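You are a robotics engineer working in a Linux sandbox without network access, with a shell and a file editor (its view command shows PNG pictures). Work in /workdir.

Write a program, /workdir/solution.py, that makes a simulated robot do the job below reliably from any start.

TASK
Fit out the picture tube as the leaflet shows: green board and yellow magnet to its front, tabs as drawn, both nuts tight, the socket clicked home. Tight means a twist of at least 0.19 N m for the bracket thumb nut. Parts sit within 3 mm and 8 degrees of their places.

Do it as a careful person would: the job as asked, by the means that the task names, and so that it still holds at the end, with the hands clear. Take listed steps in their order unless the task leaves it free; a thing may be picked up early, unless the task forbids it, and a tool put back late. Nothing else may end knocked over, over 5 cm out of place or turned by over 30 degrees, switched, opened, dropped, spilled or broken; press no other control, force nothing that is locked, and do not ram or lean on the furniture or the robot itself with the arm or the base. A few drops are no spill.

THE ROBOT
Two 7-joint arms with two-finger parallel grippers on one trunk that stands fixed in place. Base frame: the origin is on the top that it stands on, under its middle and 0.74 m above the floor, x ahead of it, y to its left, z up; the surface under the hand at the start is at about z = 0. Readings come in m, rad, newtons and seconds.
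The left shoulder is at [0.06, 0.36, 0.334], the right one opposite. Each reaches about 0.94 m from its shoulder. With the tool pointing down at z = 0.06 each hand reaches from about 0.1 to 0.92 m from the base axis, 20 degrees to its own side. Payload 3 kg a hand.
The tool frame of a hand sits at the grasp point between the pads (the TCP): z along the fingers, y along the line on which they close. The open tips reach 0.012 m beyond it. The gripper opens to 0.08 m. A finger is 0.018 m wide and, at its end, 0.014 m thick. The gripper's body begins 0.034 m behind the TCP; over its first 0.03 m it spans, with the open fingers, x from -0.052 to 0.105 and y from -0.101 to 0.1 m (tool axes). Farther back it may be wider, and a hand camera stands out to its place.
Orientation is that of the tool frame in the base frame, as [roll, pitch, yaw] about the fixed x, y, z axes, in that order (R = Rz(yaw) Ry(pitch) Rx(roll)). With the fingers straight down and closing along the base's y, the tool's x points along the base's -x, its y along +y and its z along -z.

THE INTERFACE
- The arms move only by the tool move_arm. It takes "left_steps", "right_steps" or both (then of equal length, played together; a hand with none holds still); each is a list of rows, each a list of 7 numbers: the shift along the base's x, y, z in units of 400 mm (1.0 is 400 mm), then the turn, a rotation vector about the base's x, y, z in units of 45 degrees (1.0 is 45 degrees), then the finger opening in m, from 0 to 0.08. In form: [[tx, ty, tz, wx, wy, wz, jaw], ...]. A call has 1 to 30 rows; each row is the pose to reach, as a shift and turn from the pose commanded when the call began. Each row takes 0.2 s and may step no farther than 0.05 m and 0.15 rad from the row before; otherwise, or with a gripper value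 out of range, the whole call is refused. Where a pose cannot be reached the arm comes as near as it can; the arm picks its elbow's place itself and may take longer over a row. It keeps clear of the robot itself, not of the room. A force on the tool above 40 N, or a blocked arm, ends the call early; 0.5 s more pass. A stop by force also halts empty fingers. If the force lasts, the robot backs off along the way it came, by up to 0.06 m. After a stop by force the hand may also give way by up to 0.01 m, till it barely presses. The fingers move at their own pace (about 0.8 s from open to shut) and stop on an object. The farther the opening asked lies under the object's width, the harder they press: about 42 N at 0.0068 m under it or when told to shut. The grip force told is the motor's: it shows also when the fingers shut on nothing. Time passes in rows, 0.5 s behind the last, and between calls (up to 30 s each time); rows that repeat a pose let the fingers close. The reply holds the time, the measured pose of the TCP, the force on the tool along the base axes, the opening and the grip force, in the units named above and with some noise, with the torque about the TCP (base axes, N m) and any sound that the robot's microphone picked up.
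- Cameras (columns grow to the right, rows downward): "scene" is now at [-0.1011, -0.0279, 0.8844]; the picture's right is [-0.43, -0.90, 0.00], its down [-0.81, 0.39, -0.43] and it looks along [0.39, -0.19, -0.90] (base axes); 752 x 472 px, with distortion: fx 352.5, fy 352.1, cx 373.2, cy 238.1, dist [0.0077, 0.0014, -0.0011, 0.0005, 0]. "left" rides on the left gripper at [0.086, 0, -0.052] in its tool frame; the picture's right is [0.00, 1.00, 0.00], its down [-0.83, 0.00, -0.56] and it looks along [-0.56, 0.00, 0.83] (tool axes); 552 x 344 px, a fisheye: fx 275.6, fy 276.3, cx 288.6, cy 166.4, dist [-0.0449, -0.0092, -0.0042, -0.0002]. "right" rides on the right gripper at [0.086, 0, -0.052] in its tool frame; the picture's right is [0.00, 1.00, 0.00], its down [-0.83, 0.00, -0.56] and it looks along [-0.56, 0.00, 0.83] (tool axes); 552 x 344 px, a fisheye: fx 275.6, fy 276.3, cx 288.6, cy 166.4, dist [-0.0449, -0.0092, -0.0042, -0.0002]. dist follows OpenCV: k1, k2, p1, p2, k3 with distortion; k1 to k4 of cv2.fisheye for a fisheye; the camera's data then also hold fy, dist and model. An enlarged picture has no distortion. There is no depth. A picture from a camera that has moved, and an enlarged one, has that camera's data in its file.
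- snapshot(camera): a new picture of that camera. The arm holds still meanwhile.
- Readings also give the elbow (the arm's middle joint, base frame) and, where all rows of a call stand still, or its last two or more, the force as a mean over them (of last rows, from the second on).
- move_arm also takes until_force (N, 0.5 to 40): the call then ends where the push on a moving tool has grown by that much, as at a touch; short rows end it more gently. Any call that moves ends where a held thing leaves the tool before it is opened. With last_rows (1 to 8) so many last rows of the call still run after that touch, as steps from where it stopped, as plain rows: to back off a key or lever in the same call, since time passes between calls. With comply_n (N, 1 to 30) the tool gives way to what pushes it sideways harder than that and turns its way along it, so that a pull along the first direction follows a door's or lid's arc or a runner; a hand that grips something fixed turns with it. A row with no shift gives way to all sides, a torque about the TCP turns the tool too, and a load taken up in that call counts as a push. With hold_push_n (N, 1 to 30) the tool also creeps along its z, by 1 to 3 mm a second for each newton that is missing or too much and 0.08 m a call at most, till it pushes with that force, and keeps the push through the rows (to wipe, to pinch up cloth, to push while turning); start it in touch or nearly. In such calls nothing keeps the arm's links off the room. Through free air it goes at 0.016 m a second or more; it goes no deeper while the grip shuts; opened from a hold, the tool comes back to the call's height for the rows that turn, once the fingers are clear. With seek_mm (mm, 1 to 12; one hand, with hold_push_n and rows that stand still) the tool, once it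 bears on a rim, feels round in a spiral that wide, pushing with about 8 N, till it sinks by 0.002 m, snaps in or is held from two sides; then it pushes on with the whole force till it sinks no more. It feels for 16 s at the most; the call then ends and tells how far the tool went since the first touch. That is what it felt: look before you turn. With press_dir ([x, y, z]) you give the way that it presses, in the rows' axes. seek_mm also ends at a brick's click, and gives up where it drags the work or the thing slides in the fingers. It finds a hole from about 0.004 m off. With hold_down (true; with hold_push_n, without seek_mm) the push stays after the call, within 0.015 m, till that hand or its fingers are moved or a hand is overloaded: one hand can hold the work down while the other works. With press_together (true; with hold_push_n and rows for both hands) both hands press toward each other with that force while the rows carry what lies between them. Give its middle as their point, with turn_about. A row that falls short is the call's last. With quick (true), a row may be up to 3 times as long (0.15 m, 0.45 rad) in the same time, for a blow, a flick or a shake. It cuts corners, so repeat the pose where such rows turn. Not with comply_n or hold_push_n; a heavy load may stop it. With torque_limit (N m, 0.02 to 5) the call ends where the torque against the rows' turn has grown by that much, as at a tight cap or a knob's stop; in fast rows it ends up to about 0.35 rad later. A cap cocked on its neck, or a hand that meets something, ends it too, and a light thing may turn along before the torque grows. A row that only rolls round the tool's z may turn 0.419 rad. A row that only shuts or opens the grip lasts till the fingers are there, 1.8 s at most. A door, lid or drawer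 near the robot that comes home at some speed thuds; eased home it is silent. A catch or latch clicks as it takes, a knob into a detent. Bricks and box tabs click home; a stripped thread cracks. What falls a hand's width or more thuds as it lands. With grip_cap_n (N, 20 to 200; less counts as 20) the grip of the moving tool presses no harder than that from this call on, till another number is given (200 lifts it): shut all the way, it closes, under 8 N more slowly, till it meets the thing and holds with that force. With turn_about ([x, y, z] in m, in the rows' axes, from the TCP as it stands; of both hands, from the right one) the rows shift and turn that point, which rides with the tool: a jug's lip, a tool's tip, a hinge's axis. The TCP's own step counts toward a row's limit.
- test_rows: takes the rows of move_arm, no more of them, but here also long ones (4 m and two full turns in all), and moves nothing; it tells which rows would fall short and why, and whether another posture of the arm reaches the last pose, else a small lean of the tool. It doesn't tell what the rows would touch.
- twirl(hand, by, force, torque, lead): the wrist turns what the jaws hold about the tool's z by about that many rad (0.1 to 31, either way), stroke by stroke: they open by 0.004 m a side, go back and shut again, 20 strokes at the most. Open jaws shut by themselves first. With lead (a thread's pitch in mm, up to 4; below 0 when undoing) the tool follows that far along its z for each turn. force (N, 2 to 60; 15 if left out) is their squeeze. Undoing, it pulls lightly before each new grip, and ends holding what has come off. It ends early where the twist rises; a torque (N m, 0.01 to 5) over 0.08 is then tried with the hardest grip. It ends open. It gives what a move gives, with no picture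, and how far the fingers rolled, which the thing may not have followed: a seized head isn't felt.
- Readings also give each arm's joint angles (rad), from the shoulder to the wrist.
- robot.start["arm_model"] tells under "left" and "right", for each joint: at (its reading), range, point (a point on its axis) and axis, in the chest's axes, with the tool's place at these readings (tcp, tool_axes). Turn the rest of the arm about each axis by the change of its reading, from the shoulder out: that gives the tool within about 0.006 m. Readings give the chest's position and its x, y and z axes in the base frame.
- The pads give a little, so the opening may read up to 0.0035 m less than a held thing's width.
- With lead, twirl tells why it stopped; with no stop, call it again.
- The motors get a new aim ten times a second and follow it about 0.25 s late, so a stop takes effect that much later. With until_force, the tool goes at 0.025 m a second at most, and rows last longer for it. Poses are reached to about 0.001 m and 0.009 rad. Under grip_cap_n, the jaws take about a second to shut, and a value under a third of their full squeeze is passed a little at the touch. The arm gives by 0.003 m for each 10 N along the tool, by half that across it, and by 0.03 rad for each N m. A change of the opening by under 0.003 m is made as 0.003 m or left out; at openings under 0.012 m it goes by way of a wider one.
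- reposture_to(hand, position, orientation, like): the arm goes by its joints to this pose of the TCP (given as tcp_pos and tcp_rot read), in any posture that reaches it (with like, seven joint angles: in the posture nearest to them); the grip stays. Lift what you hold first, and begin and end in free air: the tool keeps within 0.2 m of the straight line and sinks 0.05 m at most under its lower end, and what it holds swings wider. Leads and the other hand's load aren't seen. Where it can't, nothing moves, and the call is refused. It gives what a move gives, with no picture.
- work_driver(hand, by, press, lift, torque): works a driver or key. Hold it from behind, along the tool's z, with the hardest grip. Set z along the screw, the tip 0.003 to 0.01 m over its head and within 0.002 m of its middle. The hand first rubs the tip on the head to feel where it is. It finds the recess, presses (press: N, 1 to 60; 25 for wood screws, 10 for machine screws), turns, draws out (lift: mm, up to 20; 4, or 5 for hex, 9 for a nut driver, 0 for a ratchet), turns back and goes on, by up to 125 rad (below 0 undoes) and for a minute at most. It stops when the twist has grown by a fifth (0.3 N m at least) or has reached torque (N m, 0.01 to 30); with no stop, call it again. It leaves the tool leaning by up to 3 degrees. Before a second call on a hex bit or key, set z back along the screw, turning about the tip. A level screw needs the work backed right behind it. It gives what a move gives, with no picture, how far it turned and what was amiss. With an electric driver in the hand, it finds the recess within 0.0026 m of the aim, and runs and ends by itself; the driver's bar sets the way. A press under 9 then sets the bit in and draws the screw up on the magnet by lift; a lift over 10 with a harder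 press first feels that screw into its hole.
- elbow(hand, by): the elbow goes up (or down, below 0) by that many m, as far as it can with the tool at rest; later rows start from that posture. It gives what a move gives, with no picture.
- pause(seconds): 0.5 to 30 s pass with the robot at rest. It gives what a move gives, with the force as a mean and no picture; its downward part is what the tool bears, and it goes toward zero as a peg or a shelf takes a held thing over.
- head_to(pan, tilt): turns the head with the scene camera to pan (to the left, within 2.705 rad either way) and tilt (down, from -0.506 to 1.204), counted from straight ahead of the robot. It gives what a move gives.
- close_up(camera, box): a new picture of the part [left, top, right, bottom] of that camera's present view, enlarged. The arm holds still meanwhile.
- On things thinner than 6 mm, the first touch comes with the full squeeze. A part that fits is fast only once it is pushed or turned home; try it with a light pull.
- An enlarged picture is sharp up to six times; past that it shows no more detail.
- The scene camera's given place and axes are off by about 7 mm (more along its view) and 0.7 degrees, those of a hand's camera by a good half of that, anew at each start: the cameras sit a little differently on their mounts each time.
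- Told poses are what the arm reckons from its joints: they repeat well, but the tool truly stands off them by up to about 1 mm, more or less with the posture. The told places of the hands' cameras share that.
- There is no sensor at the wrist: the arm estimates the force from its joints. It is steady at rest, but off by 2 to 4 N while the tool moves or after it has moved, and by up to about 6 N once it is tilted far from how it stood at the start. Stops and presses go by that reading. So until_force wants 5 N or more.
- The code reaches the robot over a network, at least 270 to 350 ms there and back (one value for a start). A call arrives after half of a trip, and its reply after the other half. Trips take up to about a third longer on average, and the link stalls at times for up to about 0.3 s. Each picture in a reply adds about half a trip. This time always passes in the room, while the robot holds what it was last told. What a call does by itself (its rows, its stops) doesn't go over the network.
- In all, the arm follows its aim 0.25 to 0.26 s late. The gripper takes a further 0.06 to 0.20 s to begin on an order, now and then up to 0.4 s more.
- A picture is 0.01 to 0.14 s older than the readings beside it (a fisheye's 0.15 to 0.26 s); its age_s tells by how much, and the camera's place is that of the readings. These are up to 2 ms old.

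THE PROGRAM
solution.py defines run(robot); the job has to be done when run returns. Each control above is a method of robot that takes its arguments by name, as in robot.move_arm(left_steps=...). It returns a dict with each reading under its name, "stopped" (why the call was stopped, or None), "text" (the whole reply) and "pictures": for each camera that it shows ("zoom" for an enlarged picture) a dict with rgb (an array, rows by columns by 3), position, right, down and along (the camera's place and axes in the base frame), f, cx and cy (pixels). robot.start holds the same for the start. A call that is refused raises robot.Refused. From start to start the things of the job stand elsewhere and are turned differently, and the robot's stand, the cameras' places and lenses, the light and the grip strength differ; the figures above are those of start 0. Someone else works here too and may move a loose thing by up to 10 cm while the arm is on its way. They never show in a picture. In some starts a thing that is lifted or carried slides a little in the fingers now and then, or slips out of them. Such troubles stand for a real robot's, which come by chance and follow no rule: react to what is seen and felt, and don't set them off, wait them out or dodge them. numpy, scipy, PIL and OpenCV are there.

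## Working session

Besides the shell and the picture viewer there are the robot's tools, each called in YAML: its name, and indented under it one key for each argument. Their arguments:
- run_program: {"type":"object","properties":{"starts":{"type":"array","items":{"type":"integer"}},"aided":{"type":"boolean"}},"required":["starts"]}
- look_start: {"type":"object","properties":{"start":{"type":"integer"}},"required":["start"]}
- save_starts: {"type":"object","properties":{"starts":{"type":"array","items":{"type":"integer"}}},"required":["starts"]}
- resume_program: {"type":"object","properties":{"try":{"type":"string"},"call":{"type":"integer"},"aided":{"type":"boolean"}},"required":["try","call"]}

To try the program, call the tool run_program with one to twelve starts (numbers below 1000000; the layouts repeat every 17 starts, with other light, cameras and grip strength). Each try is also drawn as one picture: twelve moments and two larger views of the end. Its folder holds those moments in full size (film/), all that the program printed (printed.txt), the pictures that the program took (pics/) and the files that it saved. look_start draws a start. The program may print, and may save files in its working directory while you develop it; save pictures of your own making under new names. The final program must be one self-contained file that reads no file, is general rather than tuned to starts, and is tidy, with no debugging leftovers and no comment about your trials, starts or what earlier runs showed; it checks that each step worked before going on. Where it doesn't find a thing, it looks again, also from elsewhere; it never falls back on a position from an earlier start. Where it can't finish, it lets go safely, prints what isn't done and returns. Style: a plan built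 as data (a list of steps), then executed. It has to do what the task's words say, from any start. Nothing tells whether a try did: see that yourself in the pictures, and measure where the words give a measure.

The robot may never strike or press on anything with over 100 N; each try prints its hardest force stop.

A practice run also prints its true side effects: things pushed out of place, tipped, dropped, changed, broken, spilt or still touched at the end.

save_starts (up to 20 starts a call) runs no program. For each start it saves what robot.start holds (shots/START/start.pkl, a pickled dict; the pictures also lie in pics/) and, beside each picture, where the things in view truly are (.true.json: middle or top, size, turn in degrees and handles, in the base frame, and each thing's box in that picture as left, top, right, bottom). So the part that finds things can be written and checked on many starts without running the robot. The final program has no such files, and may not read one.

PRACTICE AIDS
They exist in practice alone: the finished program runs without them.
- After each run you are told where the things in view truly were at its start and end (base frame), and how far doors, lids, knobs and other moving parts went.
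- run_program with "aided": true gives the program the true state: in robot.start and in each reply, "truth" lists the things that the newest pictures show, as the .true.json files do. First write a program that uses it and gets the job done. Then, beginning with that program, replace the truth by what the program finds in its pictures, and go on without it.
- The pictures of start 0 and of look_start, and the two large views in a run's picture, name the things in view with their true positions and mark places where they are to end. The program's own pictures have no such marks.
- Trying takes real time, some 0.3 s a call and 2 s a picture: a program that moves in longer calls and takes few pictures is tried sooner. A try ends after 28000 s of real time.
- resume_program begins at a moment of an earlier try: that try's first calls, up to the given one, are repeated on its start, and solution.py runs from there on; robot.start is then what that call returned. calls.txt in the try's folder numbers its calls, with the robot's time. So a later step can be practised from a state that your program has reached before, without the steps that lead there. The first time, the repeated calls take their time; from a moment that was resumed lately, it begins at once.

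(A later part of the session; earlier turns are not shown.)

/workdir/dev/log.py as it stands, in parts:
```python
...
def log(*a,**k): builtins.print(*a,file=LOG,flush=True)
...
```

run_program:
  starts: [2004,2008,2009,2010,2001,2005,2012,2013,2014,2015]
  aided: true

```text
start 2004: the program ran to its end; ended at 983 s after 458 calls; force stops 0; side effects: none; picture: runs/078_start2004/film.png
truly, at the start (base frame, m): rubber cushion ring middle [0.294, -0.23, 0.004], turned 54.0 degrees; deflection yoke middle [0.266, -0.306, 0.016], turned -91.0 degrees; yoke bracket middle [0.224, -0.584, 0.017], turned 7.0 degrees; red centring ring middle [0.306, -0.137, 0.004], turned -54.0 degrees; blue centring ring middle [0.366, -0.227, 0.004], turned 73.0 degrees; focus magnet middle [0.166, -0.137, 0.007], turned -115.0 degrees; ion trap middle [0.353, -0.296, 0.005], turned 81.0 degrees; bracket thumb nut middle [0.336, -0.581, 0.007], turned -172.0 degrees; bracket thumb nut middle [0.174, -0.661, 0.007], turned -92.0 degrees; neck socket middle [0.391, -0.546, 0.009], turned -86.0 degrees; picture tube leaflet middle [0.568, -0.399, 0.133], turned -103.0 degrees; picture tube middle [0.257, -0.45, 0.086], turned -90.0 degrees; turret leaflet middle [0.564, 0.18, 0.133], turned -90.0 degrees; bracket rest middle [0.224, -0.584, 0.007], turned -83.0 degrees; tall glass tube middle [0.229, -0.748, 0.053], turned -90.0 degrees; detent star middle [0.32, -0.04, 0.006], turned -90.0 degrees
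truly, at the end (base frame, m): rubber cushion ring middle [0.257, -0.449, 0.072], turned -6.0 degrees; deflection yoke middle [0.256, -0.45, 0.092], turned -90.0 degrees; yoke bracket middle [0.257, -0.45, 0.111], turned 90.0 degrees; red centring ring middle [0.252, -0.444, 0.117], turned 42.0 degrees; blue centring ring middle [0.366, -0.227, 0.004], turned 73.0 degrees; focus magnet middle [0.166, -0.137, 0.007], turned -115.0 degrees; ion trap middle [0.353, -0.296, 0.005], turned 81.0 degrees; bracket thumb nut middle [0.336, -0.581, 0.007], turned -172.0 degrees; bracket thumb nut middle [0.174, -0.661, 0.007], turned -92.0 degrees; neck socket middle [0.391, -0.546, 0.009], turned -86.0 degrees; picture tube middle [0.257, -0.45, 0.086], turned -90.0 degrees; green channel strip middle [0.324, 0.34, 0.039], turned -90.0 degrees; bracket rest middle [0.224, -0.584, 0.007], turned -83.0 degrees; brown channel strip middle [0.324, 0.3, 0.039], turned -90.0 degrees; white channel strip middle [0.274, 0.34, 0.039], turned -90.0 degrees; red channel strip middle [0.274, 0.3, 0.039], turned -90.0 degrees
{'rubber cushion ring': 'top', 'deflection yoke': '', 'yoke bracket': 'drop', 'red centring ring': 'top'}
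fit the rubber cushion ring: the rubber cushion ring isn't in the hand
fit the yoke bracket: the yoke bracket isn't in the hand
fit the red centring ring: the red centring ring isn't in the hand
fit the red centring ring: stopped (right hand): the held thing left the tool; the commanded pose is now the measured one
The picture tube is fitted out.

start 2008: the program ran to its end; ended at 644 s after 292 calls; force stops 0; side effects: none; picture: runs/078_start2008/film.png
truly, at the start (base frame, m): rubber cushion ring middle [0.378, -0.391, 0.004], turned -2.0 degrees; deflection yoke middle [0.328, -0.3, 0.016], turned -166.0 degrees; yoke bracket middle [0.229, -0.592, 0.017], turned 1.0 degrees; red centring ring middle [0.274, -0.22, 0.004], turned 91.0 degrees; blue centring ring middle [0.333, -0.135, 0.004], turned 161.0 degrees; focus magnet middle [0.178, -0.274, 0.007], turned -73.0 degrees; ion trap middle [0.354, -0.478, 0.005], turned 49.0 degrees; bracket thumb nut middle [0.136, -0.655, 0.007], turned -100.0 degrees; bracket thumb nut middle [0.367, -0.535, 0.007], turned -90.0 degrees; neck socket middle [0.398, -0.674, 0.009], turned -108.0 degrees; picture tube leaflet middle [0.559, -0.512, 0.133], turned -94.0 degrees; turret leaflet middle [0.564, 0.18, 0.133], turned -90.0 degrees; picture tube middle [0.257, -0.45, 0.086], turned -90.0 degrees; detent star middle [0.32, -0.04, 0.006], turned -90.0 degrees; retaining plate middle [0.31, 0.045, 0.007], turned -90.0 degrees; bracket rest middle [0.229, -0.592, 0.007], turned -89.0 degrees
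truly, at the end (base frame, m): rubber cushion ring middle [0.257, -0.45, 0.072], turned -136.0 degrees; deflection yoke middle [0.256, -0.45, 0.092], turned -90.0 degrees; yoke bracket middle [0.257, -0.451, 0.111], turned -90.0 degrees; red centring ring middle [0.253, -0.445, 0.117], turned -136.0 degrees; blue centring ring middle [0.333, -0.135, 0.004], turned 161.0 degrees; focus magnet middle [0.178, -0.274, 0.007], turned -73.0 degrees; ion trap middle [0.354, -0.478, 0.005], turned 49.0 degrees; bracket thumb nut middle [0.136, -0.655, 0.007], turned -100.0 degrees; bracket thumb nut middle [0.367, -0.535, 0.007], turned -90.0 degrees; neck socket middle [0.398, -0.674, 0.009], turned -108.0 degrees; picture tube middle [0.257, -0.45, 0.086], turned -90.0 degrees; green channel strip middle [0.324, 0.34, 0.039], turned -90.0 degrees; bracket rest middle [0.229, -0.592, 0.007], turned -89.0 degrees; brown channel strip middle [0.324, 0.3, 0.039], turned -90.0 degrees; white channel strip middle [0.274, 0.34, 0.039], turned -90.0 degrees; red channel strip middle [0.274, 0.3, 0.039], turned -90.0 degrees
{'rubber cushion ring': 'drop', 'deflection yoke': '', 'yoke bracket': 'bench', 'red centring ring': 'drop'}
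calibrate the hand's camera: the tube's pins weren't seen
fit the rubber cushion ring: the rubber cushion ring isn't in the hand
fit the yoke bracket: laid on the bench
fit the yoke bracket: the yoke bracket isn't where it was
fit the red centring ring: the red centring ring isn't in the hand
The picture tube is fitted out.

start 2009: the program ran to its end; ended at 972 s after 462 calls; force stops 0; side effects: none; picture: runs/078_start2009/film.png
truly, at the start (base frame, m): rubber cushion ring middle [0.195, -0.255, 0.004], turned -76.0 degrees; deflection yoke middle [0.393, -0.436, 0.016], turned 155.0 degrees; yoke bracket middle [0.28, -0.535, 0.017], turned 0.0 degrees; red centring ring middle [0.059, -0.113, 0.004], turned -63.0 degrees; blue centring ring middle [0.426, -0.275, 0.004], turned -93.0 degrees; focus magnet middle [0.246, -0.079, 0.007], turned -59.0 degrees; ion trap middle [0.345, -0.148, 0.005], turned 108.0 degrees; bracket thumb nut middle [0.226, -0.591, 0.007], turned -68.0 degrees; bracket thumb nut middle [0.159, -0.621, 0.007], turned -60.0 degrees; neck socket middle [0.405, -0.545, 0.009], turned -57.0 degrees; turret leaflet middle [0.564, 0.23, 0.133], turned -90.0 degrees; picture tube middle [0.257, -0.4, 0.086], turned -90.0 degrees; bracket rest middle [0.28, -0.535, 0.007], turned -90.0 degrees; picture tube leaflet middle [0.602, -0.439, 0.133], turned -94.0 degrees; tall glass tube middle [0.229, -0.698, 0.053], turned -90.0 degrees; detent star middle [0.32, 0.01, 0.006], turned -90.0 degrees
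truly, at the end (base frame, m): rubber cushion ring middle [0.257, -0.401, 0.072], turned -162.0 degrees; deflection yoke middle [0.393, -0.436, 0.016], turned 155.0 degrees; yoke bracket middle [0.28, -0.535, 0.017], turned 0.0 degrees; red centring ring middle [0.059, -0.113, 0.004], turned -63.0 degrees; blue centring ring middle [0.426, -0.275, 0.004], turned -93.0 degrees; focus magnet middle [0.246, -0.079, 0.007], turned -59.0 degrees; ion trap middle [0.345, -0.148, 0.005], turned 108.0 degrees; bracket thumb nut middle [0.226, -0.591, 0.007], turned -68.0 degrees; bracket thumb nut middle [0.159, -0.621, 0.007], turned -60.0 degrees; neck socket middle [0.405, -0.545, 0.009], turned -57.0 degrees; tall glass tube middle [0.235, -0.701, 0.053], turned -91.0 degrees; yellow coil can middle [0.184, -0.7, 0.037], turned -92.0 degrees; black metal tube middle [0.234, -0.751, 0.036], turned -92.0 degrees; tube shield middle [0.132, -0.698, 0.043], turned -92.0 degrees; red metal tube middle [0.182, -0.749, 0.036], turned -91.0 degrees; miniature tube middle [0.13, -0.748, 0.035], turned -92.0 degrees
{'rubber cushion ring': 'drop', 'deflection yoke': '', 'yoke bracket': 'drop', 'red centring ring': 'drop'}
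fit the rubber cushion ring: the rubber cushion ring isn't in the hand
fit the rubber cushion ring: the rubber cushion ring isn't in the hand
fit the rubber cushion ring: the rubber cushion ring isn't where it was
fit the rubber cushion ring: the rubber cushion ring isn't where it was
fit the rubber cushion ring: the rubber cushion ring isn't where it was
fit the rubber cushion ring: the rubber cushion ring isn't where it was
fit the rubber cushion ring: the rubber cushion ring isn't where it was
fit the rubber cushion ring: the rubber cushion ring isn't where it was
Not done: fit the rubber cushion ring; fit the deflection yoke; fit the yoke bracket; fit the red centring ring; take the hand clear

start 2010: the program ran to its end; ended at 806 s after 376 calls; force stops 0; side effects: none; picture: runs/078_start2010/film.png
truly, at the start (base frame, m): rubber cushion ring middle [0.137, -0.216, 0.004], turned -107.0 degrees; deflection yoke middle [0.161, -0.094, 0.016], turned 77.0 degrees; yoke bracket middle [0.255, -0.381, 0.017], turned 7.0 degrees; red centring ring middle [0.397, -0.011, 0.004], turned -139.0 degrees; blue centring ring middle [0.441, -0.165, 0.004], turned 17.0 degrees; focus magnet middle [0.307, 0.013, 0.007], turned 51.0 degrees; ion trap middle [0.199, 0.017, 0.005], turned -37.0 degrees; bracket thumb nut middle [0.208, -0.455, 0.007], turned -112.0 degrees; bracket thumb nut middle [0.372, -0.366, 0.007], turned -53.0 degrees; neck socket middle [0.44, -0.341, 0.009], turned -64.0 degrees; picture tube leaflet middle [0.591, -0.136, 0.133], turned -88.0 degrees; tall glass tube middle [0.229, -0.548, 0.053], turned -90.0 degrees; black metal tube middle [0.229, -0.598, 0.036], turned -90.0 degrees; yellow coil can middle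 [0.177, -0.548, 0.037], turned -90.0 degrees; red metal tube middle [0.177, -0.598, 0.036], turned -90.0 degrees; bracket rest middle [0.255, -0.381, 0.007], turned -83.0 degrees
truly, at the end (base frame, m): deflection yoke middle [0.257, -0.25, 0.092], turned -91.0 degrees; yoke bracket middle [0.256, -0.25, 0.111], turned 90.0 degrees; red centring ring middle [0.252, -0.245, 0.117], turned -138.0 degrees; blue centring ring middle [0.441, -0.165, 0.004], turned 17.0 degrees; focus magnet middle [0.307, 0.013, 0.007], turned 51.0 degrees; ion trap middle [0.199, 0.017, 0.005], turned -37.0 degrees; bracket thumb nut middle [0.208, -0.455, 0.007], turned -112.0 degrees; bracket thumb nut middle [0.372, -0.366, 0.007], turned -53.0 degrees; neck socket middle [0.44, -0.341, 0.009], turned -64.0 degrees; picture tube middle [0.257, -0.25, 0.086], turned -90.0 degrees; turret leaflet middle [0.564, 0.38, 0.133], turned -90.0 degrees; bracket rest middle [0.255, -0.382, 0.007], turned -83.0 degrees; brown channel strip middle [0.324, 0.5, 0.039], turned -90.0 degrees; turret drum middle [0.27, 0.38, 0.081], turned -90.0 degrees; red channel strip middle [0.274, 0.5, 0.039], turned -90.0 degrees; green channel strip middle [0.324, 0.54, 0.039], turned -90.0 degrees
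{'rubber cushion ring': 'drop', 'deflection yoke': 'drop', 'yoke bracket': 'drop', 'red centring ring': ''}
fit the rubber cushion ring: the rubber cushion ring isn't in the hand
fit the rubber cushion ring: the rubber cushion ring isn't in the hand
fit the deflection yoke: the deflection yoke isn't in the hand
fit the yoke bracket: the yoke bracket isn't in the hand
The picture tube is fitted out.

start 2001: the program ran to its end; ended at 849 s after 396 calls; force stops 0; side effects: none; picture: runs/078_start2001/film.png
truly, at the start (base frame, m): rubber cushion ring middle [0.402, -0.352, 0.004], turned 114.0 degrees; deflection yoke middle [0.132, -0.493, 0.016], turned 146.0 degrees; yoke bracket middle [0.275, -0.472, 0.017], turned 3.0 degrees; red centring ring middle [0.4, -0.195, 0.004], turned 91.0 degrees; blue centring ring middle [0.05, -0.19, 0.004], turned -170.0 degrees; focus magnet middle [0.276, -0.097, 0.007], turned -62.0 degrees; ion trap middle [0.295, -0.177, 0.005], turned 54.0 degrees; bracket thumb nut middle [0.221, -0.571, 0.007], turned -97.0 degrees; bracket thumb nut middle [0.415, -0.474, 0.007], turned 105.0 degrees; neck socket middle [0.302, -0.573, 0.009], turned -59.0 degrees; tube shield middle [0.073, -0.698, 0.043], turned -90.0 degrees; miniature tube middle [0.125, -0.698, 0.035], turned -90.0 degrees; fluted knob middle [0.021, -0.698, 0.025], turned -90.0 degrees; tube shield middle [0.125, -0.648, 0.043], turned -90.0 degrees; red metal tube middle [0.177, -0.698, 0.036], turned -90.0 degrees; miniature tube middle [0.073, -0.648, 0.035], turned -90.0 degrees
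truly, at the end (base frame, m): rubber cushion ring middle [0.257, -0.35, 0.072], turned -6.0 degrees; deflection yoke middle [0.256, -0.351, 0.092], turned -91.0 degrees; yoke bracket middle [0.256, -0.35, 0.111], turned 90.0 degrees; red centring ring middle [0.252, -0.345, 0.117], turned -138.0 degrees; blue centring ring middle [0.05, -0.19, 0.004], turned -170.0 degrees; focus magnet middle [0.276, -0.097, 0.007], turned -62.0 degrees; ion trap middle [0.295, -0.177, 0.005], turned 54.0 degrees; bracket thumb nut middle [0.221, -0.571, 0.007], turned -97.0 degrees; bracket thumb nut middle [0.415, -0.474, 0.007], turned 105.0 degrees; neck socket middle [0.302, -0.573, 0.009], turned -59.0 degrees; picture tube middle [0.257, -0.35, 0.086], turned -90.0 degrees; bracket rest middle [0.275, -0.472, 0.007], turned -87.0 degrees; brown channel strip middle [0.324, 0.4, 0.039], turned -90.0 degrees; turret leaflet middle [0.564, 0.28, 0.133], turned -90.0 degrees; green channel strip middle [0.324, 0.44, 0.039], turned -90.0 degrees; red channel strip middle [0.274, 0.4, 0.039], turned -90.0 degrees
{'rubber cushion ring': 'top', 'deflection yoke': '', 'yoke bracket': 'bench', 'red centring ring': 'drop'}
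fit the rubber cushion ring: the rubber cushion ring isn't in the hand
fit the yoke bracket: laid on the bench
fit the yoke bracket: the yoke bracket isn't where it was
fit the yoke bracket: the yoke bracket isn't in the hand
fit the red centring ring: the red centring ring isn't in the hand
The picture tube is fitted out.

start 2005: the program ran to its end; ended at 770 s after 400 calls; force stops 0; side effects: none; picture: runs/078_start2005/film.png
truly, at the start (base frame, m): rubber cushion ring middle [0.211, -0.224, 0.004], turned 96.0 degrees; deflection yoke middle [0.341, -0.207, 0.016], turned -11.0 degrees; yoke bracket middle [0.238, -0.493, 0.017], turned 1.0 degrees; red centring ring middle [0.087, -0.011, 0.004], turned -76.0 degrees; blue centring ring middle [0.137, -0.194, 0.004], turned 114.0 degrees; focus magnet middle [0.249, -0.037, 0.007], turned -99.0 degrees; ion trap middle [0.33, -0.124, 0.005], turned -153.0 degrees; bracket thumb nut middle [0.22, -0.573, 0.007], turned -60.0 degrees; bracket thumb nut middle [0.378, -0.442, 0.007], turned -87.0 degrees; neck socket middle [0.375, -0.579, 0.009], turned -58.0 degrees; picture tube leaflet middle [0.585, -0.355, 0.133], turned -92.0 degrees; picture tube middle [0.257, -0.35, 0.086], turned -90.0 degrees; bracket rest middle [0.238, -0.493, 0.007], turned -89.0 degrees; tall glass tube middle [0.229, -0.648, 0.053], turned -90.0 degrees; turret leaflet middle [0.564, 0.28, 0.133], turned -90.0 degrees; detent star middle [0.32, 0.06, 0.006], turned -90.0 degrees
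truly, at the end (base frame, m): deflection yoke middle [0.256, -0.351, 0.092], turned -90.0 degrees; yoke bracket middle [0.256, -0.349, 0.111], turned 90.0 degrees; red centring ring middle [0.253, -0.345, 0.117], turned -138.0 degrees; blue centring ring middle [0.137, -0.194, 0.004], turned 114.0 degrees; focus magnet middle [0.249, -0.037, 0.007], turned -99.0 degrees; ion trap middle [0.33, -0.124, 0.005], turned -153.0 degrees; bracket thumb nut middle [0.22, -0.573, 0.007], turned -60.0 degrees; bracket thumb nut middle [0.378, -0.442, 0.007], turned -87.0 degrees; neck socket middle [0.375, -0.579, 0.009], turned -58.0 degrees; picture tube middle [0.257, -0.35, 0.086], turned -90.0 degrees; brown channel strip middle [0.324, 0.4, 0.039], turned -90.0 degrees; turret leaflet middle [0.564, 0.28, 0.133], turned -90.0 degrees; green channel strip middle [0.324, 0.44, 0.039], turned -90.0 degrees; bracket rest middle [0.238, -0.493, 0.007], turned -89.0 degrees; red channel strip middle [0.274, 0.4, 0.039], turned -90.0 degrees; white channel strip middle [0.274, 0.44, 0.039], turned -90.0 degrees
{'rubber cushion ring': 'top', 'deflection yoke': '', 'yoke bracket': 'back', 'red centring ring': 'top'}
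fit the rubber cushion ring: the rubber cushion ring isn't in the hand
fit the yoke bracket: back to the rest
fit the red centring ring: the red centring ring isn't in the hand
fit the red centring ring: the red centring ring wasn't seen
The picture tube is fitted out.

start 2012: the program ran to its end; ended at 999 s after 465 calls; force stops 0; side effects: none; picture: runs/078_start2012/film.png
truly, at the start (base frame, m): rubber cushion ring middle [0.382, -0.399, 0.004], turned -21.0 degrees; deflection yoke middle [0.118, -0.239, 0.016], turned 33.0 degrees; yoke bracket middle [0.306, -0.526, 0.017], turned -2.0 degrees; red centring ring middle [0.083, -0.477, 0.004], turned -103.0 degrees; blue centring ring middle [0.338, -0.216, 0.004], turned 5.0 degrees; focus magnet middle [0.24, -0.237, 0.007], turned -15.0 degrees; ion trap middle [0.415, -0.271, 0.005], turned -50.0 degrees; bracket thumb nut middle [0.186, -0.525, 0.007], turned -98.0 degrees; bracket thumb nut middle [0.169, -0.584, 0.007], turned 66.0 degrees; neck socket middle [0.332, -0.622, 0.009], turned -147.0 degrees; tube shield middle [0.073, -0.748, 0.043], turned -90.0 degrees; miniature tube middle [0.125, -0.748, 0.035], turned -90.0 degrees; tube shield middle [0.125, -0.698, 0.043], turned -90.0 degrees; miniature tube middle [0.073, -0.698, 0.035], turned -90.0 degrees; fluted knob middle [0.021, -0.748, 0.025], turned -90.0 degrees; red metal tube middle [0.177, -0.748, 0.036], turned -90.0 degrees
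truly, at the end (base frame, m): rubber cushion ring middle [0.257, -0.399, 0.072], turned -79.0 degrees; deflection yoke middle [0.257, -0.399, 0.092], turned -89.0 degrees; yoke bracket middle [0.258, -0.4, 0.111], turned 90.0 degrees; red centring ring middle [0.253, -0.395, 0.117], turned -137.0 degrees; blue centring ring middle [0.338, -0.216, 0.004], turned 5.0 degrees; focus magnet middle [0.24, -0.237, 0.007], turned -15.0 degrees; ion trap middle [0.415, -0.271, 0.005], turned -50.0 degrees; bracket thumb nut middle [0.186, -0.525, 0.007], turned -98.0 degrees; bracket thumb nut middle [0.169, -0.584, 0.007], turned 66.0 degrees; neck socket middle [0.332, -0.622, 0.009], turned -147.0 degrees; picture tube middle [0.257, -0.4, 0.086], turned -90.0 degrees; green channel strip middle [0.324, 0.39, 0.039], turned -90.0 degrees; brown channel strip middle [0.324, 0.35, 0.039], turned -90.0 degrees; bracket rest middle [0.306, -0.526, 0.007], turned -92.0 degrees; white channel strip middle [0.274, 0.39, 0.039], turned -90.0 degrees; red channel strip middle [0.274, 0.35, 0.039], turned -90.0 degrees
{'rubber cushion ring': 'top', 'deflection yoke': '', 'yoke bracket': 'drop', 'red centring ring': 'top'}
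fit the rubber cushion ring: the rubber cushion ring isn't in the hand
fit the yoke bracket: the yoke bracket isn't in the hand
fit the red centring ring: the red centring ring isn't in the hand
The picture tube is fitted out.

start 2013: the program ran to its end; ended at 1220 s after 590 calls; force stops 0; side effects: none; picture: runs/078_start2013/film.png
truly, at the start (base frame, m): rubber cushion ring middle [0.169, -0.179, 0.004], turned 70.0 degrees; deflection yoke middle [0.381, -0.324, 0.016], turned 122.0 degrees; yoke bracket middle [0.28, -0.485, 0.017], turned 3.0 degrees; red centring ring middle [0.284, -0.072, 0.004], turned 180.0 degrees; blue centring ring middle [0.352, -0.031, 0.004], turned 162.0 degrees; focus magnet middle [0.225, -0.087, 0.007], turned -78.0 degrees; ion trap middle [0.381, -0.16, 0.005], turned 165.0 degrees; bracket thumb nut middle [0.087, -0.496, 0.007], turned -66.0 degrees; bracket thumb nut middle [0.196, -0.554, 0.007], turned 15.0 degrees; neck socket middle [0.361, -0.548, 0.009], turned -91.0 degrees; picture tube leaflet middle [0.558, -0.398, 0.133], turned -82.0 degrees; picture tube middle [0.257, -0.35, 0.086], turned -90.0 degrees; bracket rest middle [0.28, -0.485, 0.007], turned -87.0 degrees; turret leaflet middle [0.564, 0.28, 0.133], turned -90.0 degrees; tall glass tube middle [0.229, -0.648, 0.053], turned -90.0 degrees; detent star middle [0.32, 0.06, 0.006], turned -90.0 degrees
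truly, at the end (base frame, m): deflection yoke middle [0.256, -0.35, 0.092], turned -91.0 degrees; yoke bracket middle [0.257, -0.349, 0.111], turned 90.0 degrees; red centring ring middle [0.253, -0.345, 0.117], turned -139.0 degrees; blue centring ring middle [0.352, -0.031, 0.004], turned 162.0 degrees; focus magnet middle [0.225, -0.087, 0.007], turned -78.0 degrees; ion trap middle [0.381, -0.16, 0.005], turned 165.0 degrees; bracket thumb nut middle [0.087, -0.496, 0.007], turned -66.0 degrees; bracket thumb nut middle [0.196, -0.554, 0.007], turned 15.0 degrees; neck socket middle [0.361, -0.548, 0.009], turned -91.0 degrees; picture tube middle [0.257, -0.35, 0.086], turned -90.0 degrees; brown channel strip middle [0.324, 0.4, 0.039], turned -90.0 degrees; turret leaflet middle [0.564, 0.28, 0.133], turned -90.0 degrees; green channel strip middle [0.324, 0.44, 0.039], turned -90.0 degrees; bracket rest middle [0.28, -0.485, 0.007], turned -87.0 degrees; red channel strip middle [0.274, 0.4, 0.039], turned -90.0 degrees; white channel strip middle [0.274, 0.44, 0.039], turned -90.0 degrees
{'rubber cushion ring': 'drop', 'deflection yoke': '', 'yoke bracket': 'back', 'red centring ring': 'top'}
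fit the rubber cushion ring: the rubber cushion ring isn't in the hand
fit the yoke bracket: back to the rest
fit the red centring ring: the red centring ring isn't in the hand
fit the red centring ring: the red centring ring wasn't seen
fit the red centring ring: the red centring ring wasn't seen
fit the red centring ring: the red centring ring wasn't seen
fit the red centring ring: the red centring ring wasn't seen
fit the red centring ring: the red centring ring wasn't seen
fit the red centring ring: the red centring ring isn't where it was
The picture tube is fitted out.

start 2014: the program ran to its end; ended at 696 s after 321 calls; force stops 0; side effects: none; picture: runs/078_start2014/film.png
truly, at the start (base frame, m): rubber cushion ring middle [0.338, -0.161, 0.004], turned -13.0 degrees; deflection yoke middle [0.072, -0.215, 0.016], turned -34.0 degrees; yoke bracket middle [0.312, -0.474, 0.017], turned -1.0 degrees; red centring ring middle [0.228, -0.206, 0.004], turned -96.0 degrees; blue centring ring middle [0.422, -0.282, 0.004], turned 166.0 degrees; focus magnet middle [0.098, -0.059, 0.007], turned -147.0 degrees; ion trap middle [0.253, -0.066, 0.005], turned -100.0 degrees; bracket thumb nut middle [0.153, -0.421, 0.007], turned 22.0 degrees; bracket thumb nut middle [0.19, -0.543, 0.007], turned -175.0 degrees; neck socket middle [0.427, -0.525, 0.009], turned -84.0 degrees; bracket rest middle [0.312, -0.474, 0.007], turned -91.0 degrees; tall glass tube middle [0.229, -0.648, 0.053], turned -90.0 degrees; picture tube middle [0.257, -0.35, 0.086], turned -90.0 degrees; yellow coil can middle [0.177, -0.648, 0.037], turned -90.0 degrees; picture tube leaflet middle [0.584, -0.304, 0.133], turned -96.0 degrees; black metal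 tube middle [0.229, -0.698, 0.036], turned -90.0 degrees
truly, at the end (base frame, m): rubber cushion ring middle [0.257, -0.349, 0.072], turned -45.0 degrees; deflection yoke middle [0.256, -0.351, 0.092], turned -90.0 degrees; yoke bracket middle [0.257, -0.35, 0.111], turned -90.0 degrees; red centring ring middle [0.252, -0.345, 0.117], turned -138.0 degrees; blue centring ring middle [0.422, -0.282, 0.004], turned 166.0 degrees; focus magnet middle [0.098, -0.059, 0.007], turned -147.0 degrees; ion trap middle [0.253, -0.066, 0.005], turned -100.0 degrees; bracket thumb nut middle [0.153, -0.421, 0.007], turned 22.0 degrees; bracket thumb nut middle [0.19, -0.543, 0.007], turned -175.0 degrees; neck socket middle [0.427, -0.525, 0.009], turned -84.0 degrees; picture tube middle [0.257, -0.35, 0.086], turned -90.0 degrees; brown channel strip middle [0.324, 0.4, 0.039], turned -90.0 degrees; turret leaflet middle [0.564, 0.28, 0.133], turned -90.0 degrees; bracket rest middle [0.312, -0.474, 0.007], turned -91.0 degrees; green channel strip middle [0.324, 0.44, 0.039], turned -90.0 degrees; red channel strip middle [0.274, 0.4, 0.039], turned -90.0 degrees
{'rubber cushion ring': 'top', 'deflection yoke': '', 'yoke bracket': 'drop', 'red centring ring': ''}
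fit the rubber cushion ring: the rubber cushion ring isn't in the hand
fit the yoke bracket: the yoke bracket isn't in the hand
fit the red centring ring: the red centring ring lies otherwise than it seemed
The picture tube is fitted out.

start 2015: the program ran to its end; ended at 364 s after 170 calls; force stops 0; side effects: none; picture: runs/078_start2015/film.png
truly, at the start (base frame, m): rubber cushion ring middle [0.117, -0.044, 0.004], turned 128.0 degrees; deflection yoke middle [0.272, -0.212, 0.016], turned 73.0 degrees; yoke bracket middle [0.35, -0.484, 0.017], turned 13.0 degrees; red centring ring middle [0.375, -0.24, 0.004], turned 98.0 degrees; blue centring ring middle [0.183, -0.198, 0.004], turned 128.0 degrees; focus magnet middle [0.261, -0.136, 0.007], turned -96.0 degrees; ion trap middle [0.355, -0.16, 0.005], turned 87.0 degrees; bracket thumb nut middle [0.205, -0.553, 0.007], turned -107.0 degrees; bracket thumb nut middle [0.257, -0.571, 0.007], turned -87.0 degrees; neck socket middle [0.236, -0.5, 0.009], turned 95.0 degrees; picture tube leaflet middle [0.588, -0.283, 0.133], turned -88.0 degrees; bracket rest middle [0.35, -0.484, 0.007], turned -77.0 degrees; picture tube middle [0.257, -0.35, 0.086], turned -90.0 degrees; tall glass tube middle [0.229, -0.648, 0.053], turned -90.0 degrees; yellow coil can middle [0.177, -0.648, 0.037], turned -90.0 degrees; detent star middle [0.32, 0.06, 0.006], turned -90.0 degrees
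truly, at the end (base frame, m): rubber cushion ring middle [0.255, -0.35, 0.162], turned 78.0 degrees; deflection yoke middle [0.272, -0.212, 0.016], turned 73.0 degrees; yoke bracket middle [0.35, -0.484, 0.017], turned 13.0 degrees; red centring ring middle [0.375, -0.24, 0.004], turned 98.0 degrees; blue centring ring middle [0.183, -0.198, 0.004], turned 128.0 degrees; focus magnet middle [0.261, -0.136, 0.007], turned -96.0 degrees; ion trap middle [0.355, -0.16, 0.005], turned 87.0 degrees; chassis leaflet middle [0.414, -0.915, 0.133], turned -90.0 degrees; brown channel strip middle [0.324, 0.4, 0.039], turned -90.0 degrees; turret leaflet middle [0.564, 0.28, 0.133], turned -90.0 degrees; green channel strip middle [0.324, 0.44, 0.039], turned -90.0 degrees; red channel strip middle [0.274, 0.4, 0.039], turned -90.0 degrees; bracket rest middle [0.35, -0.484, 0.007], turned -77.0 degrees; turret drum middle [0.27, 0.28, 0.081], turned -90.0 degrees; strip block middle [0.272, 0.46, 0.015], turned -90.0 degrees; picture tube leaflet middle [0.588, -0.283, 0.133], turned -88.0 degrees
{'rubber cushion ring': 'top', 'deflection yoke': '', 'yoke bracket': 'drop', 'red centring ring': ''}
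fit the rubber cushion ring: the rubber cushion ring isn't in the hand
fit the rubber cushion ring: the rubber cushion ring isn't in the hand
fit the rubber cushion ring: the rubber cushion ring isn't where it was
^^^^^^^^^^^^^^^^^^^^^^^^^^^^^^^^^^^^^^^^^^^^^^^^^^^^^^^^^^^^^^^^^
  File "solution.py", line 1019, in <genexpr>
    T, share = max((fit_edges([view], part.edges(), T, slack, reach) for T in starts), key=lambda fit: fit[1])
                    ~~~~~~~~~^^^^^^^^^^^^^^^^^^^^^^^^^^^^^^^^^^^^^^^
  File "solution.py", line 2166, in fit_edges
    r=_fit(*a,**k); who=sys._getframe(1).f_code.co_name
  File "solution.py", line 900, in fit_edges
    peaks = [edge_peaks(v, showing(v.eye(at)), at, width) for v, width in zip(views, widths)]
             ~~~~~~~~~~^^^^^^^^^^^^^^^^^^^^^^^^^^^^^^^^^^
  File "solution.py", line 862, in edge_peaks
    line = pixels[:, None] + offsets[:, None] * normal[:, None]
                             ~~~~~~~~~~~~~~~~~^~~~~~~~~~~~~~~~~
numpy._core._exceptions._ArrayMemoryError: Unable to allocate 15.7 GiB for an array with shape (240, 4402983, 2) and data type float64
```

```bash
cd /workdir; cat dev/sh.sh dev/lg.sh; f(){ awk -v p="$2" 'index($0,p){f=1} f' runs/$1/log.txt | grep -v "^   #.*\(snapshot\|close_up\|repost\)" | grep -v "^look_round\|^map_bench\|^  cpu\|^  -> [a-z]* .*truth (.*[0-9])$" | cut -c1-${4:-150} | head -$3; }; f 078_start2015 SABOTAGE 90
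```

```text
#!/bin/bash
# sh.sh RUN from-pattern nlines
grep -v "     fit \|#.*\(repost\|snap\|close\)\|-> [a-z ]*(\|REFUSED\|^free_spots\|^map_bench" /workdir/runs/$1/log.txt | sed -n "/$2/,\$p" | sed 's/ t=[0-9]* ([0-9.]*)//; s/Tz=[-0-9.]*//' | cut -c1-${4:-170} | head -${3:-80}
#!/bin/bash
# lg.sh run from-pattern lines
grep -v "repost\|snapshot\|close_up" runs/$1/log.txt | sed 's/ q=\[.*\]//; s/move_a //' | cut -c1-${4:-170} | grep -m1 -A$3 -- "$2"
SABOTAGE rubber cushion ring top
gauge_hold
     fit <genexpr> share 0.70 (290.1 -366.1 179.5) az 152.9 tilt 0.1
     fit <genexpr> share 0.78 (290.6 -366.3 178.2) az 152.9 tilt 3.0
     fit <genexpr> share 0.78 (290.6 -366.3 178.2) az 152.9 tilt 3.0
gauge_tube
     fit gauge_tube share 0.78 (255.7 -349.1 -0.0) az -179.2 tilt 0.0
   #112 move_a t=251 (1.7) p=[0.2546, -0.3491, 0.1993] w=0.0389 g=4 F=[1.0, -1.5, -0.6] Tz=-0.2 
   #113 move_a t=254 (2.6) p=[0.2543, -0.3495, 0.1833] w=0.0395 g=7 F=[0.2, -1.6, -0.1] Tz=0.0 
   #114 move_a t=255 (2.0) p=[0.2543, -0.3495, 0.1834] w=0.0581 g=0 F=[0.2, -1.5, 0.0] Tz=0.0 
PRINT fit the rubber cushion ring: the rubber cushion ring isn't in the hand
back_off
release
   #115 move_a t=256 (1.0) p=[0.2543, -0.3495, 0.1834] w=0.0581 g=0 F=[0.2, -1.5, 0.0] Tz=0.01 
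   #116 move_a t=258 (1.7) p=[0.254, -0.3493, 0.2149] w=0.0581 g=0 F=[0.1, -1.1, -0.7] Tz=-0.19 
fit rubber cushion ring
sits rubber cushion ring
sight rubber cushion ring [1] 0.42
     fit <genexpr> share 0.23 (256.3 -349.2 69.4) az -179.2 tilt 0.0
gauge_tube
     fit gauge_tube share 0.78 (256.0 -349.5 0.5) az -179.4 tilt 0.0
sight rubber cushion ring [1] 0.42
     fit <genexpr> share 0.29 (254.9 -349.3 67.8) az -179.4 tilt 0.0
gauge_tube
     fit gauge_tube share 0.83 (256.0 -350.0 0.5) az -179.4 tilt 0.0
sight rubber cushion ring [1] 0.42
     fit <genexpr> share 0.37 (255.6 -350.2 68.3) az -179.4 tilt 0.0
fetch rubber cushion ring
take_stock
   #128 move_a t=271 (1.1) p=[0.2788, -0.3133, 0.1461] w=0.0800 g=0 F=[0.5, 1.1, 0.9] Tz=0.02 
     fit <genexpr> share 0.42 (151.9 -980.6 -0.2) az 0.0 tilt 0.0
     fit <genexpr> share 0.45 (150.6 -927.5 -0.3) az 0.0 tilt 0.0
     fit <genexpr> share 0.41 (153.3 -877.1 -0.2) az 0.0 tilt 0.0
     fit <genexpr> share 0.34 (250.1 -406.7 -0.1) az 0.0 tilt 0.0
     fit <genexpr> share 0.38 (254.0 -406.3 -0.1) az 0.0 tilt 0.0
     fit <genexpr> share 0.84 (269.3 -213.6 -0.3) az -16.5 tilt 0.0
     fit <genexpr> share 0.37 (271.2 -225.6 0.0) az 6.5 tilt 0.0
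     fit <genexpr> share 0.87 (270.5 -211.9 -0.2) az -16.0 tilt 0.0
     fit <genexpr> share 0.87 (271.4 -214.0 -0.1) az -16.5 tilt 0.0
     fit <genexpr> share 0.42 (272.8 -206.2 0.1) az -9.0 tilt 0.0
     fit <genexpr> share 0.29 (278.5 -203.1 -0.1) az -33.5 tilt 0.0
     fit <genexpr> share 0.86 (273.1 -212.5 -0.0) az -16.0 tilt 0.0
     fit <genexpr> share 0.53 (171.2 -833.8 13.8) az 90.5 tilt 0.0
     fit <genexpr> share 0.82 (347.8 -484.2 12.9) az 13.7 tilt 0.0
     fit <genexpr> share 0.48 (340.4 -486.1 13.3) az 13.7 tilt 0.0
     fit <genexpr> share 0.40 (324.6 -490.0 13.4) az 13.7 tilt 0.0
     fit <genexpr> share 0.44 (332.9 -488.0 13.4) az 13.7 tilt 0.0
     fit <genexpr> share 0.46 (362.9 -480.6 13.2) az 13.7 tilt 0.0
     fit <genexpr> share 0.41 (369.6 -478.9 13.2) az 13.7 tilt 0.0
     fit <genexpr> share 0.39 (298.3 -496.4 13.2) az 13.8 tilt 0.0
     fit <genexpr> share 0.35 (384.0 -475.4 13.3) az 13.7 tilt 0.0
     fit <genexpr> share 0.39 (310.1 -493.6 13.3) az 13.9 tilt 0.0
     fit <genexpr> share 0.37 (291.1 -498.1 13.5) az 13.6 tilt 0.0
     fit <genexpr> share 0.68 (349.3 -480.4 1.2) az 13.7 tilt 0.0
     fit <genexpr> share 0.46 (327.9 -485.4 0.4) az 13.8 tilt 0.0
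     fit <genexpr> share 0.46 (370.4 -475.0 0.4) az 13.7 tilt 0.0
     fit <genexpr> share 0.42 (381.9 -472.1 0.3) az 13.7 tilt 0.0
     fit <genexpr> share 0.39 (389.1 -470.4 0.3) az 13.7 tilt 0.0
     fit <genexpr> share 0.42 (299.2 -492.4 0.3) az 13.8 tilt 0.0
     fit <genexpr> share 0.36 (283.0 -496.3 0.3) az 13.7 tilt 0.0
     fit <genexpr> share 0.41 (292.4 -494.1 0.4) az 13.8 tilt 0.0
     fit <genexpr> share 0.37 (396.5 -468.6 0.3) az 13.7 tilt 0.0
     fit <genexpr> share 0.38 (417.0 -463.5 0.2) az 13.7 tilt 0.0
     fit <genexpr> share 0.85 (349.6 -482.6 13.4) az 13.8 tilt 0.0
     fit <genexpr> share 0.54 (341.8 -484.5 13.5) az 13.8 tilt 0.0
     fit <genexpr> share 0.45 (326.8 -488.2 13.6) az 13.8 tilt 0.0
     fit <genexpr> share 0.50 (334.8 -486.3 13.6) az 13.8 tilt 0.0
     fit <genexpr> share 0.43 (370.4 -477.5 13.6) az 13.8 tilt 0.0
     fit <genexpr> share 0.44 (301.7 -494.3 13.6) az 13.6 tilt 0.0
     fit <genexpr> share 0.37 (384.3 -474.1 13.6) az 13.8 tilt 0.0
     fit <genexpr> share 0.47 (292.7 -352.5 13.6) az 90.4 tilt 0.0
     fit <genexpr> share 0.43 (309.1 -492.6 13.6) az 13.8 tilt 0.0
     fit <genexpr> share 0.71 (351.8 -482.3 1.1) az 13.9 tilt 0.0
     fit <genexpr> share 0.46 (326.1 -488.7 0.4) az 13.9 tilt 0.0
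     fit <genexpr> share 0.45 (373.4 -477.0 0.4) az 13.9 tilt 0.0
     fit <genexpr> share 0.41 (380.6 -475.2 0.4) az 14.0 tilt 0.0
     fit <genexpr> share 0.39 (387.4 -473.6 0.3) az 14.0 tilt 0.0
     fit <genexpr> share 0.46 (300.9 -494.8 0.4) az 13.6 tilt 0.0
     fit <genexpr> share 0.35 (395.7 -471.4 0.4) az 14.0 tilt 0.0
     fit <genexpr> share 0.41 (294.8 -496.3 0.4) az 13.6 tilt 0.0
     fit <genexpr> share 0.87 (350.4 -484.8 13.5) az 13.8 tilt 0.0
     fit <genexpr> share 0.46 (329.1 -490.0 13.7) az 13.8 tilt 0.0
     fit <genexpr> share 0.46 (371.4 -479.6 13.7) az 13.8 tilt 0.0
     fit <genexpr> share 0.50 (335.3 -488.4 13.8) az 13.8 tilt 0.0
     fit <genexpr> share 0.39 (389.9 -475.1 13.7) az 13.8 tilt 0.0
     fit <genexpr> share 0.41 (282.0 -352.0 13.4) az 90.4 tilt 0.0
     fit <genexpr> share 0.41 (305.7 -495.6 13.8) az 13.6 tilt 0.0
     fit <genexpr> share 0.38 (395.9 -473.6 13.7) az 13.8 tilt 0.0
     fit <genexpr> share 0.38 (406.9 -470.8 13.8) az 13.9 tilt 0.0
     fit <genexpr> share 0.38 (416.1 -468.6 13.8) az 13.9 tilt 0.0
```

```bash
cd /workdir; cat > dev/hi.sh <<'EOF'
#!/bin/bash
# hi.sh RUN from-pattern nlines: the program's own steps only
grep -v "     fit \|#.*\(repost\|snap\|close\)\|-> [a-z ]*(\|REFUSED\|^free_spots\|^map_bench\|^look_round\|^  cpu\|^gauge_\|^ways\|^places_for" /workdir/runs/$1/log.txt | sed -n "/$2/,\$p" | grep -v "${5:-^$}" | sed 's/ t=[0-9]* ([0-9.]*)//; s/Tz=[-0-9.]*//; s/move_a //; s/rubber cushion ring/cush/g; s/centring ring//g' | cut -c1-${4:-130} | head -${3:-80}
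EOF
chmod +x dev/hi.sh; dev/hi.sh 078_start2015 "^recover" 50; echo ......; dev/hi.sh 078_start2009 "SABOTAGE" 70 130 "^   #"; grep -A1 "^sight rubber" runs/078_start2009/log.txt | grep fit | head -8
```

```text
recover cush
examine cush [ 0.115  -0.0459  0.    ]
set_upright cush(115.7 -45.1 -1.5) az -0.0 tilt 1.1
look_at cush(115.7 -45.2 0.0) az -0.0 tilt 0.0
     sightings cush ['0.81 (116.1 -44.9 0.6) az 0.0 tilt 0.0', '0.39 (118.4 -44.5 -0.7) az 0.0 tilt 0.0']
pick cush(116.1 -44.9 0.0) az 0.0 tilt 0.0 score 0.212 side 0 lean 40 slide 0.000
approach cush(116.1 -44.9 0.0) az 0.0 tilt 0.0 (117.9 -44.2 16.0) az -160.0 tilt 140.0 0.058 (257.9 -350.8 196.0) az 152.9 tilt 14
   #98 p=[0.1261, -0.0431, 0.1176] w=0.0580 g=0 F=[0.0, -0.3, -0.3]  
look_at cush(116.1 -44.9 0.0) az 0.0 tilt 0.0
     sightings cush ['0.80 (115.1 -44.5 0.7) az 0.0 tilt 0.0', '0.79 (115.1 -44.5 0.7) az 0.0 tilt 0.0']
grasp cush(115.1 -44.5 0.0) az -160.0 tilt 0.0 (117.0 -43.8 16.0) az -160.0 tilt 140.0
   #101 p=[0.1165, -0.0433, 0.0355] w=0.0580 g=0 F=[0.9, -0.9, 0.7]  
   #102 p=[0.1172, -0.0445, 0.0166] w=0.0580 g=0 F=[-0.4, -0.9, 0.8]  
   #103 p=[0.1174, -0.0445, 0.0169] w=0.0383 g=3 F=[-0.4, -0.9, 0.8]  stopped in row 2 (right hand): the held thing left the tool;
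   #104 p=[0.1174, -0.0445, 0.0168] w=0.0462 g=0 F=[-0.3, -0.9, 0.8]  
   #105 p=[0.1174, -0.0445, 0.0168] w=0.0389 g=4 F=[-0.4, -0.9, 0.7]  
   #106 p=[0.1174, -0.0442, 0.0764] w=0.0389 g=5 F=[1.3, -0.9, -1.2]  
SABOTAGE cush top
   #112 p=[0.2546, -0.3491, 0.1993] w=0.0389 g=4 F=[1.0, -1.5, -0.6]  
   #113 p=[0.2543, -0.3495, 0.1833] w=0.0395 g=7 F=[0.2, -1.6, -0.1]  
   #114 p=[0.2543, -0.3495, 0.1834] w=0.0581 g=0 F=[0.2, -1.5, 0.0]  
PRINT fit the cush: the cush isn't in the hand
back_off
release
   #115 p=[0.2543, -0.3495, 0.1834] w=0.0581 g=0 F=[0.2, -1.5, 0.0]  
   #116 p=[0.254, -0.3493, 0.2149] w=0.0581 g=0 F=[0.1, -1.1, -0.7]  
fit cush
sits cush
sight cush [1] 0.42
  -> seen False truth ([0.255, -0.35, 0.162], 78.0, 30)
sight cush [1] 0.42
  -> seen False truth ([0.255, -0.35, 0.162], 78.0, 30)
sight cush [1] 0.42
  -> seen False truth ([0.255, -0.35, 0.162], 78.0, 30)
fetch cush
take_stock
   #128 p=[0.2788, -0.3133, 0.1461] w=0.0800 g=0 F=[0.5, 1.1, 0.9]  
recover cush
examine cush [ 0.6043 -0.0668  0.    ]
examine cush [ 0.702  -0.4642  0.    ]
examine cush [ 0.7368 -0.539   0.    ]
examine cush [ 0.7375 -0.74    0.    ]
set_upright cush(730.8 -725.6 34.6) az 0.1 tilt 69.8
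lay_anew cush(730.8 -725.6 34.6) az 0.1 tilt 69.8
look_at cush(734.6 -725.5 0.0) az 0.1 tilt 0.0
     sightings cush []
PRINT fit the cush: the cush isn't where it was
back_off
   #169 p=[0.6698, -0.7014, 0.1076] w=0.0800 g=0 F=[-0.2, 1.0, 0.7]  
fit cush
......
SABOTAGE cush drop
PRINT fit the cush: the cush isn't in the hand
back_off
release
fit cush
sits cush
sight cush [1] 0.42
sight cush [1] 0.42
  -> seen False truth ([0.257, -0.401, 0.072], -162.0, 0)
sight cush [1] 0.42
  -> seen False truth ([0.257, -0.401, 0.072], -162.0, 0)
fetch cush
take_stock
recover cush
examine cush [ 0.0125 -0.6775  0.    ]
set_upright cush(21.5 -662.0 19.9) az -90.0 tilt 60.9
lay_anew cush(21.5 -662.0 19.9) az -90.0 tilt 60.9
grasp cush(21.5 -662.0 19.9) az -90.0 tilt 60.9 (21.4 -664.5 24.7) az -85.2 tilt 160.0
PRINT fit the cush: the cush isn't in the hand
back_off
release
fit cush
fetch cush
take_stock
recover cush
examine cush [ 0.2575 -0.6925  0.    ]
set_upright cush(269.2 -706.7 36.6) az -3.4 tilt 93.6
lay_anew cush(269.2 -706.7 36.6) az -3.4 tilt 93.6
look_at cush(265.2 -706.6 0.0) az -3.4 tilt 0.0
     sightings cush []
     sightings cush []
     sightings cush []
PRINT fit the cush: the cush isn't where it was
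back_off
fit cush
fetch cush
take_stock
recover cush
examine cush [ 0.0125 -0.6775  0.    ]
set_upright cush(19.3 -693.3 28.7) az -180.0 tilt 61.3
lay_anew cush(19.3 -693.3 28.7) az -180.0 tilt 61.3
look_at cush(15.7 -693.1 0.0) az -180.0 tilt 0.0
     sightings cush []
     sightings cush []
     sightings cush []
PRINT fit the cush: the cush isn't where it was
back_off
fit cush
fetch cush
take_stock
recover cush
examine cush [ 0.0125 -0.6775  0.    ]
set_upright cush(19.4 -694.0 28.6) az -180.0 tilt 61.4
lay_anew cush(19.4 -694.0 28.6) az -180.0 tilt 61.4
look_at cush(15.9 -693.8 0.0) az -180.0 tilt 0.0
     sightings cush []
     sightings cush []
     sightings cush []
PRINT fit the cush: the cush isn't where it was
back_off
fit cush
fetch cush
take_stock
recover cush
examine cush [ 0.2575 -0.6925  0.    ]
set_upright cush(268.9 -707.4 38.2) az -3.4 tilt 93.6
lay_anew cush(268.9 -707.4 38.2) az -3.4 tilt 93.6
look_at cush(264.9 -707.2 0.0) az -3.4 tilt 0.0
     sightings cush []
     sightings cush []
```

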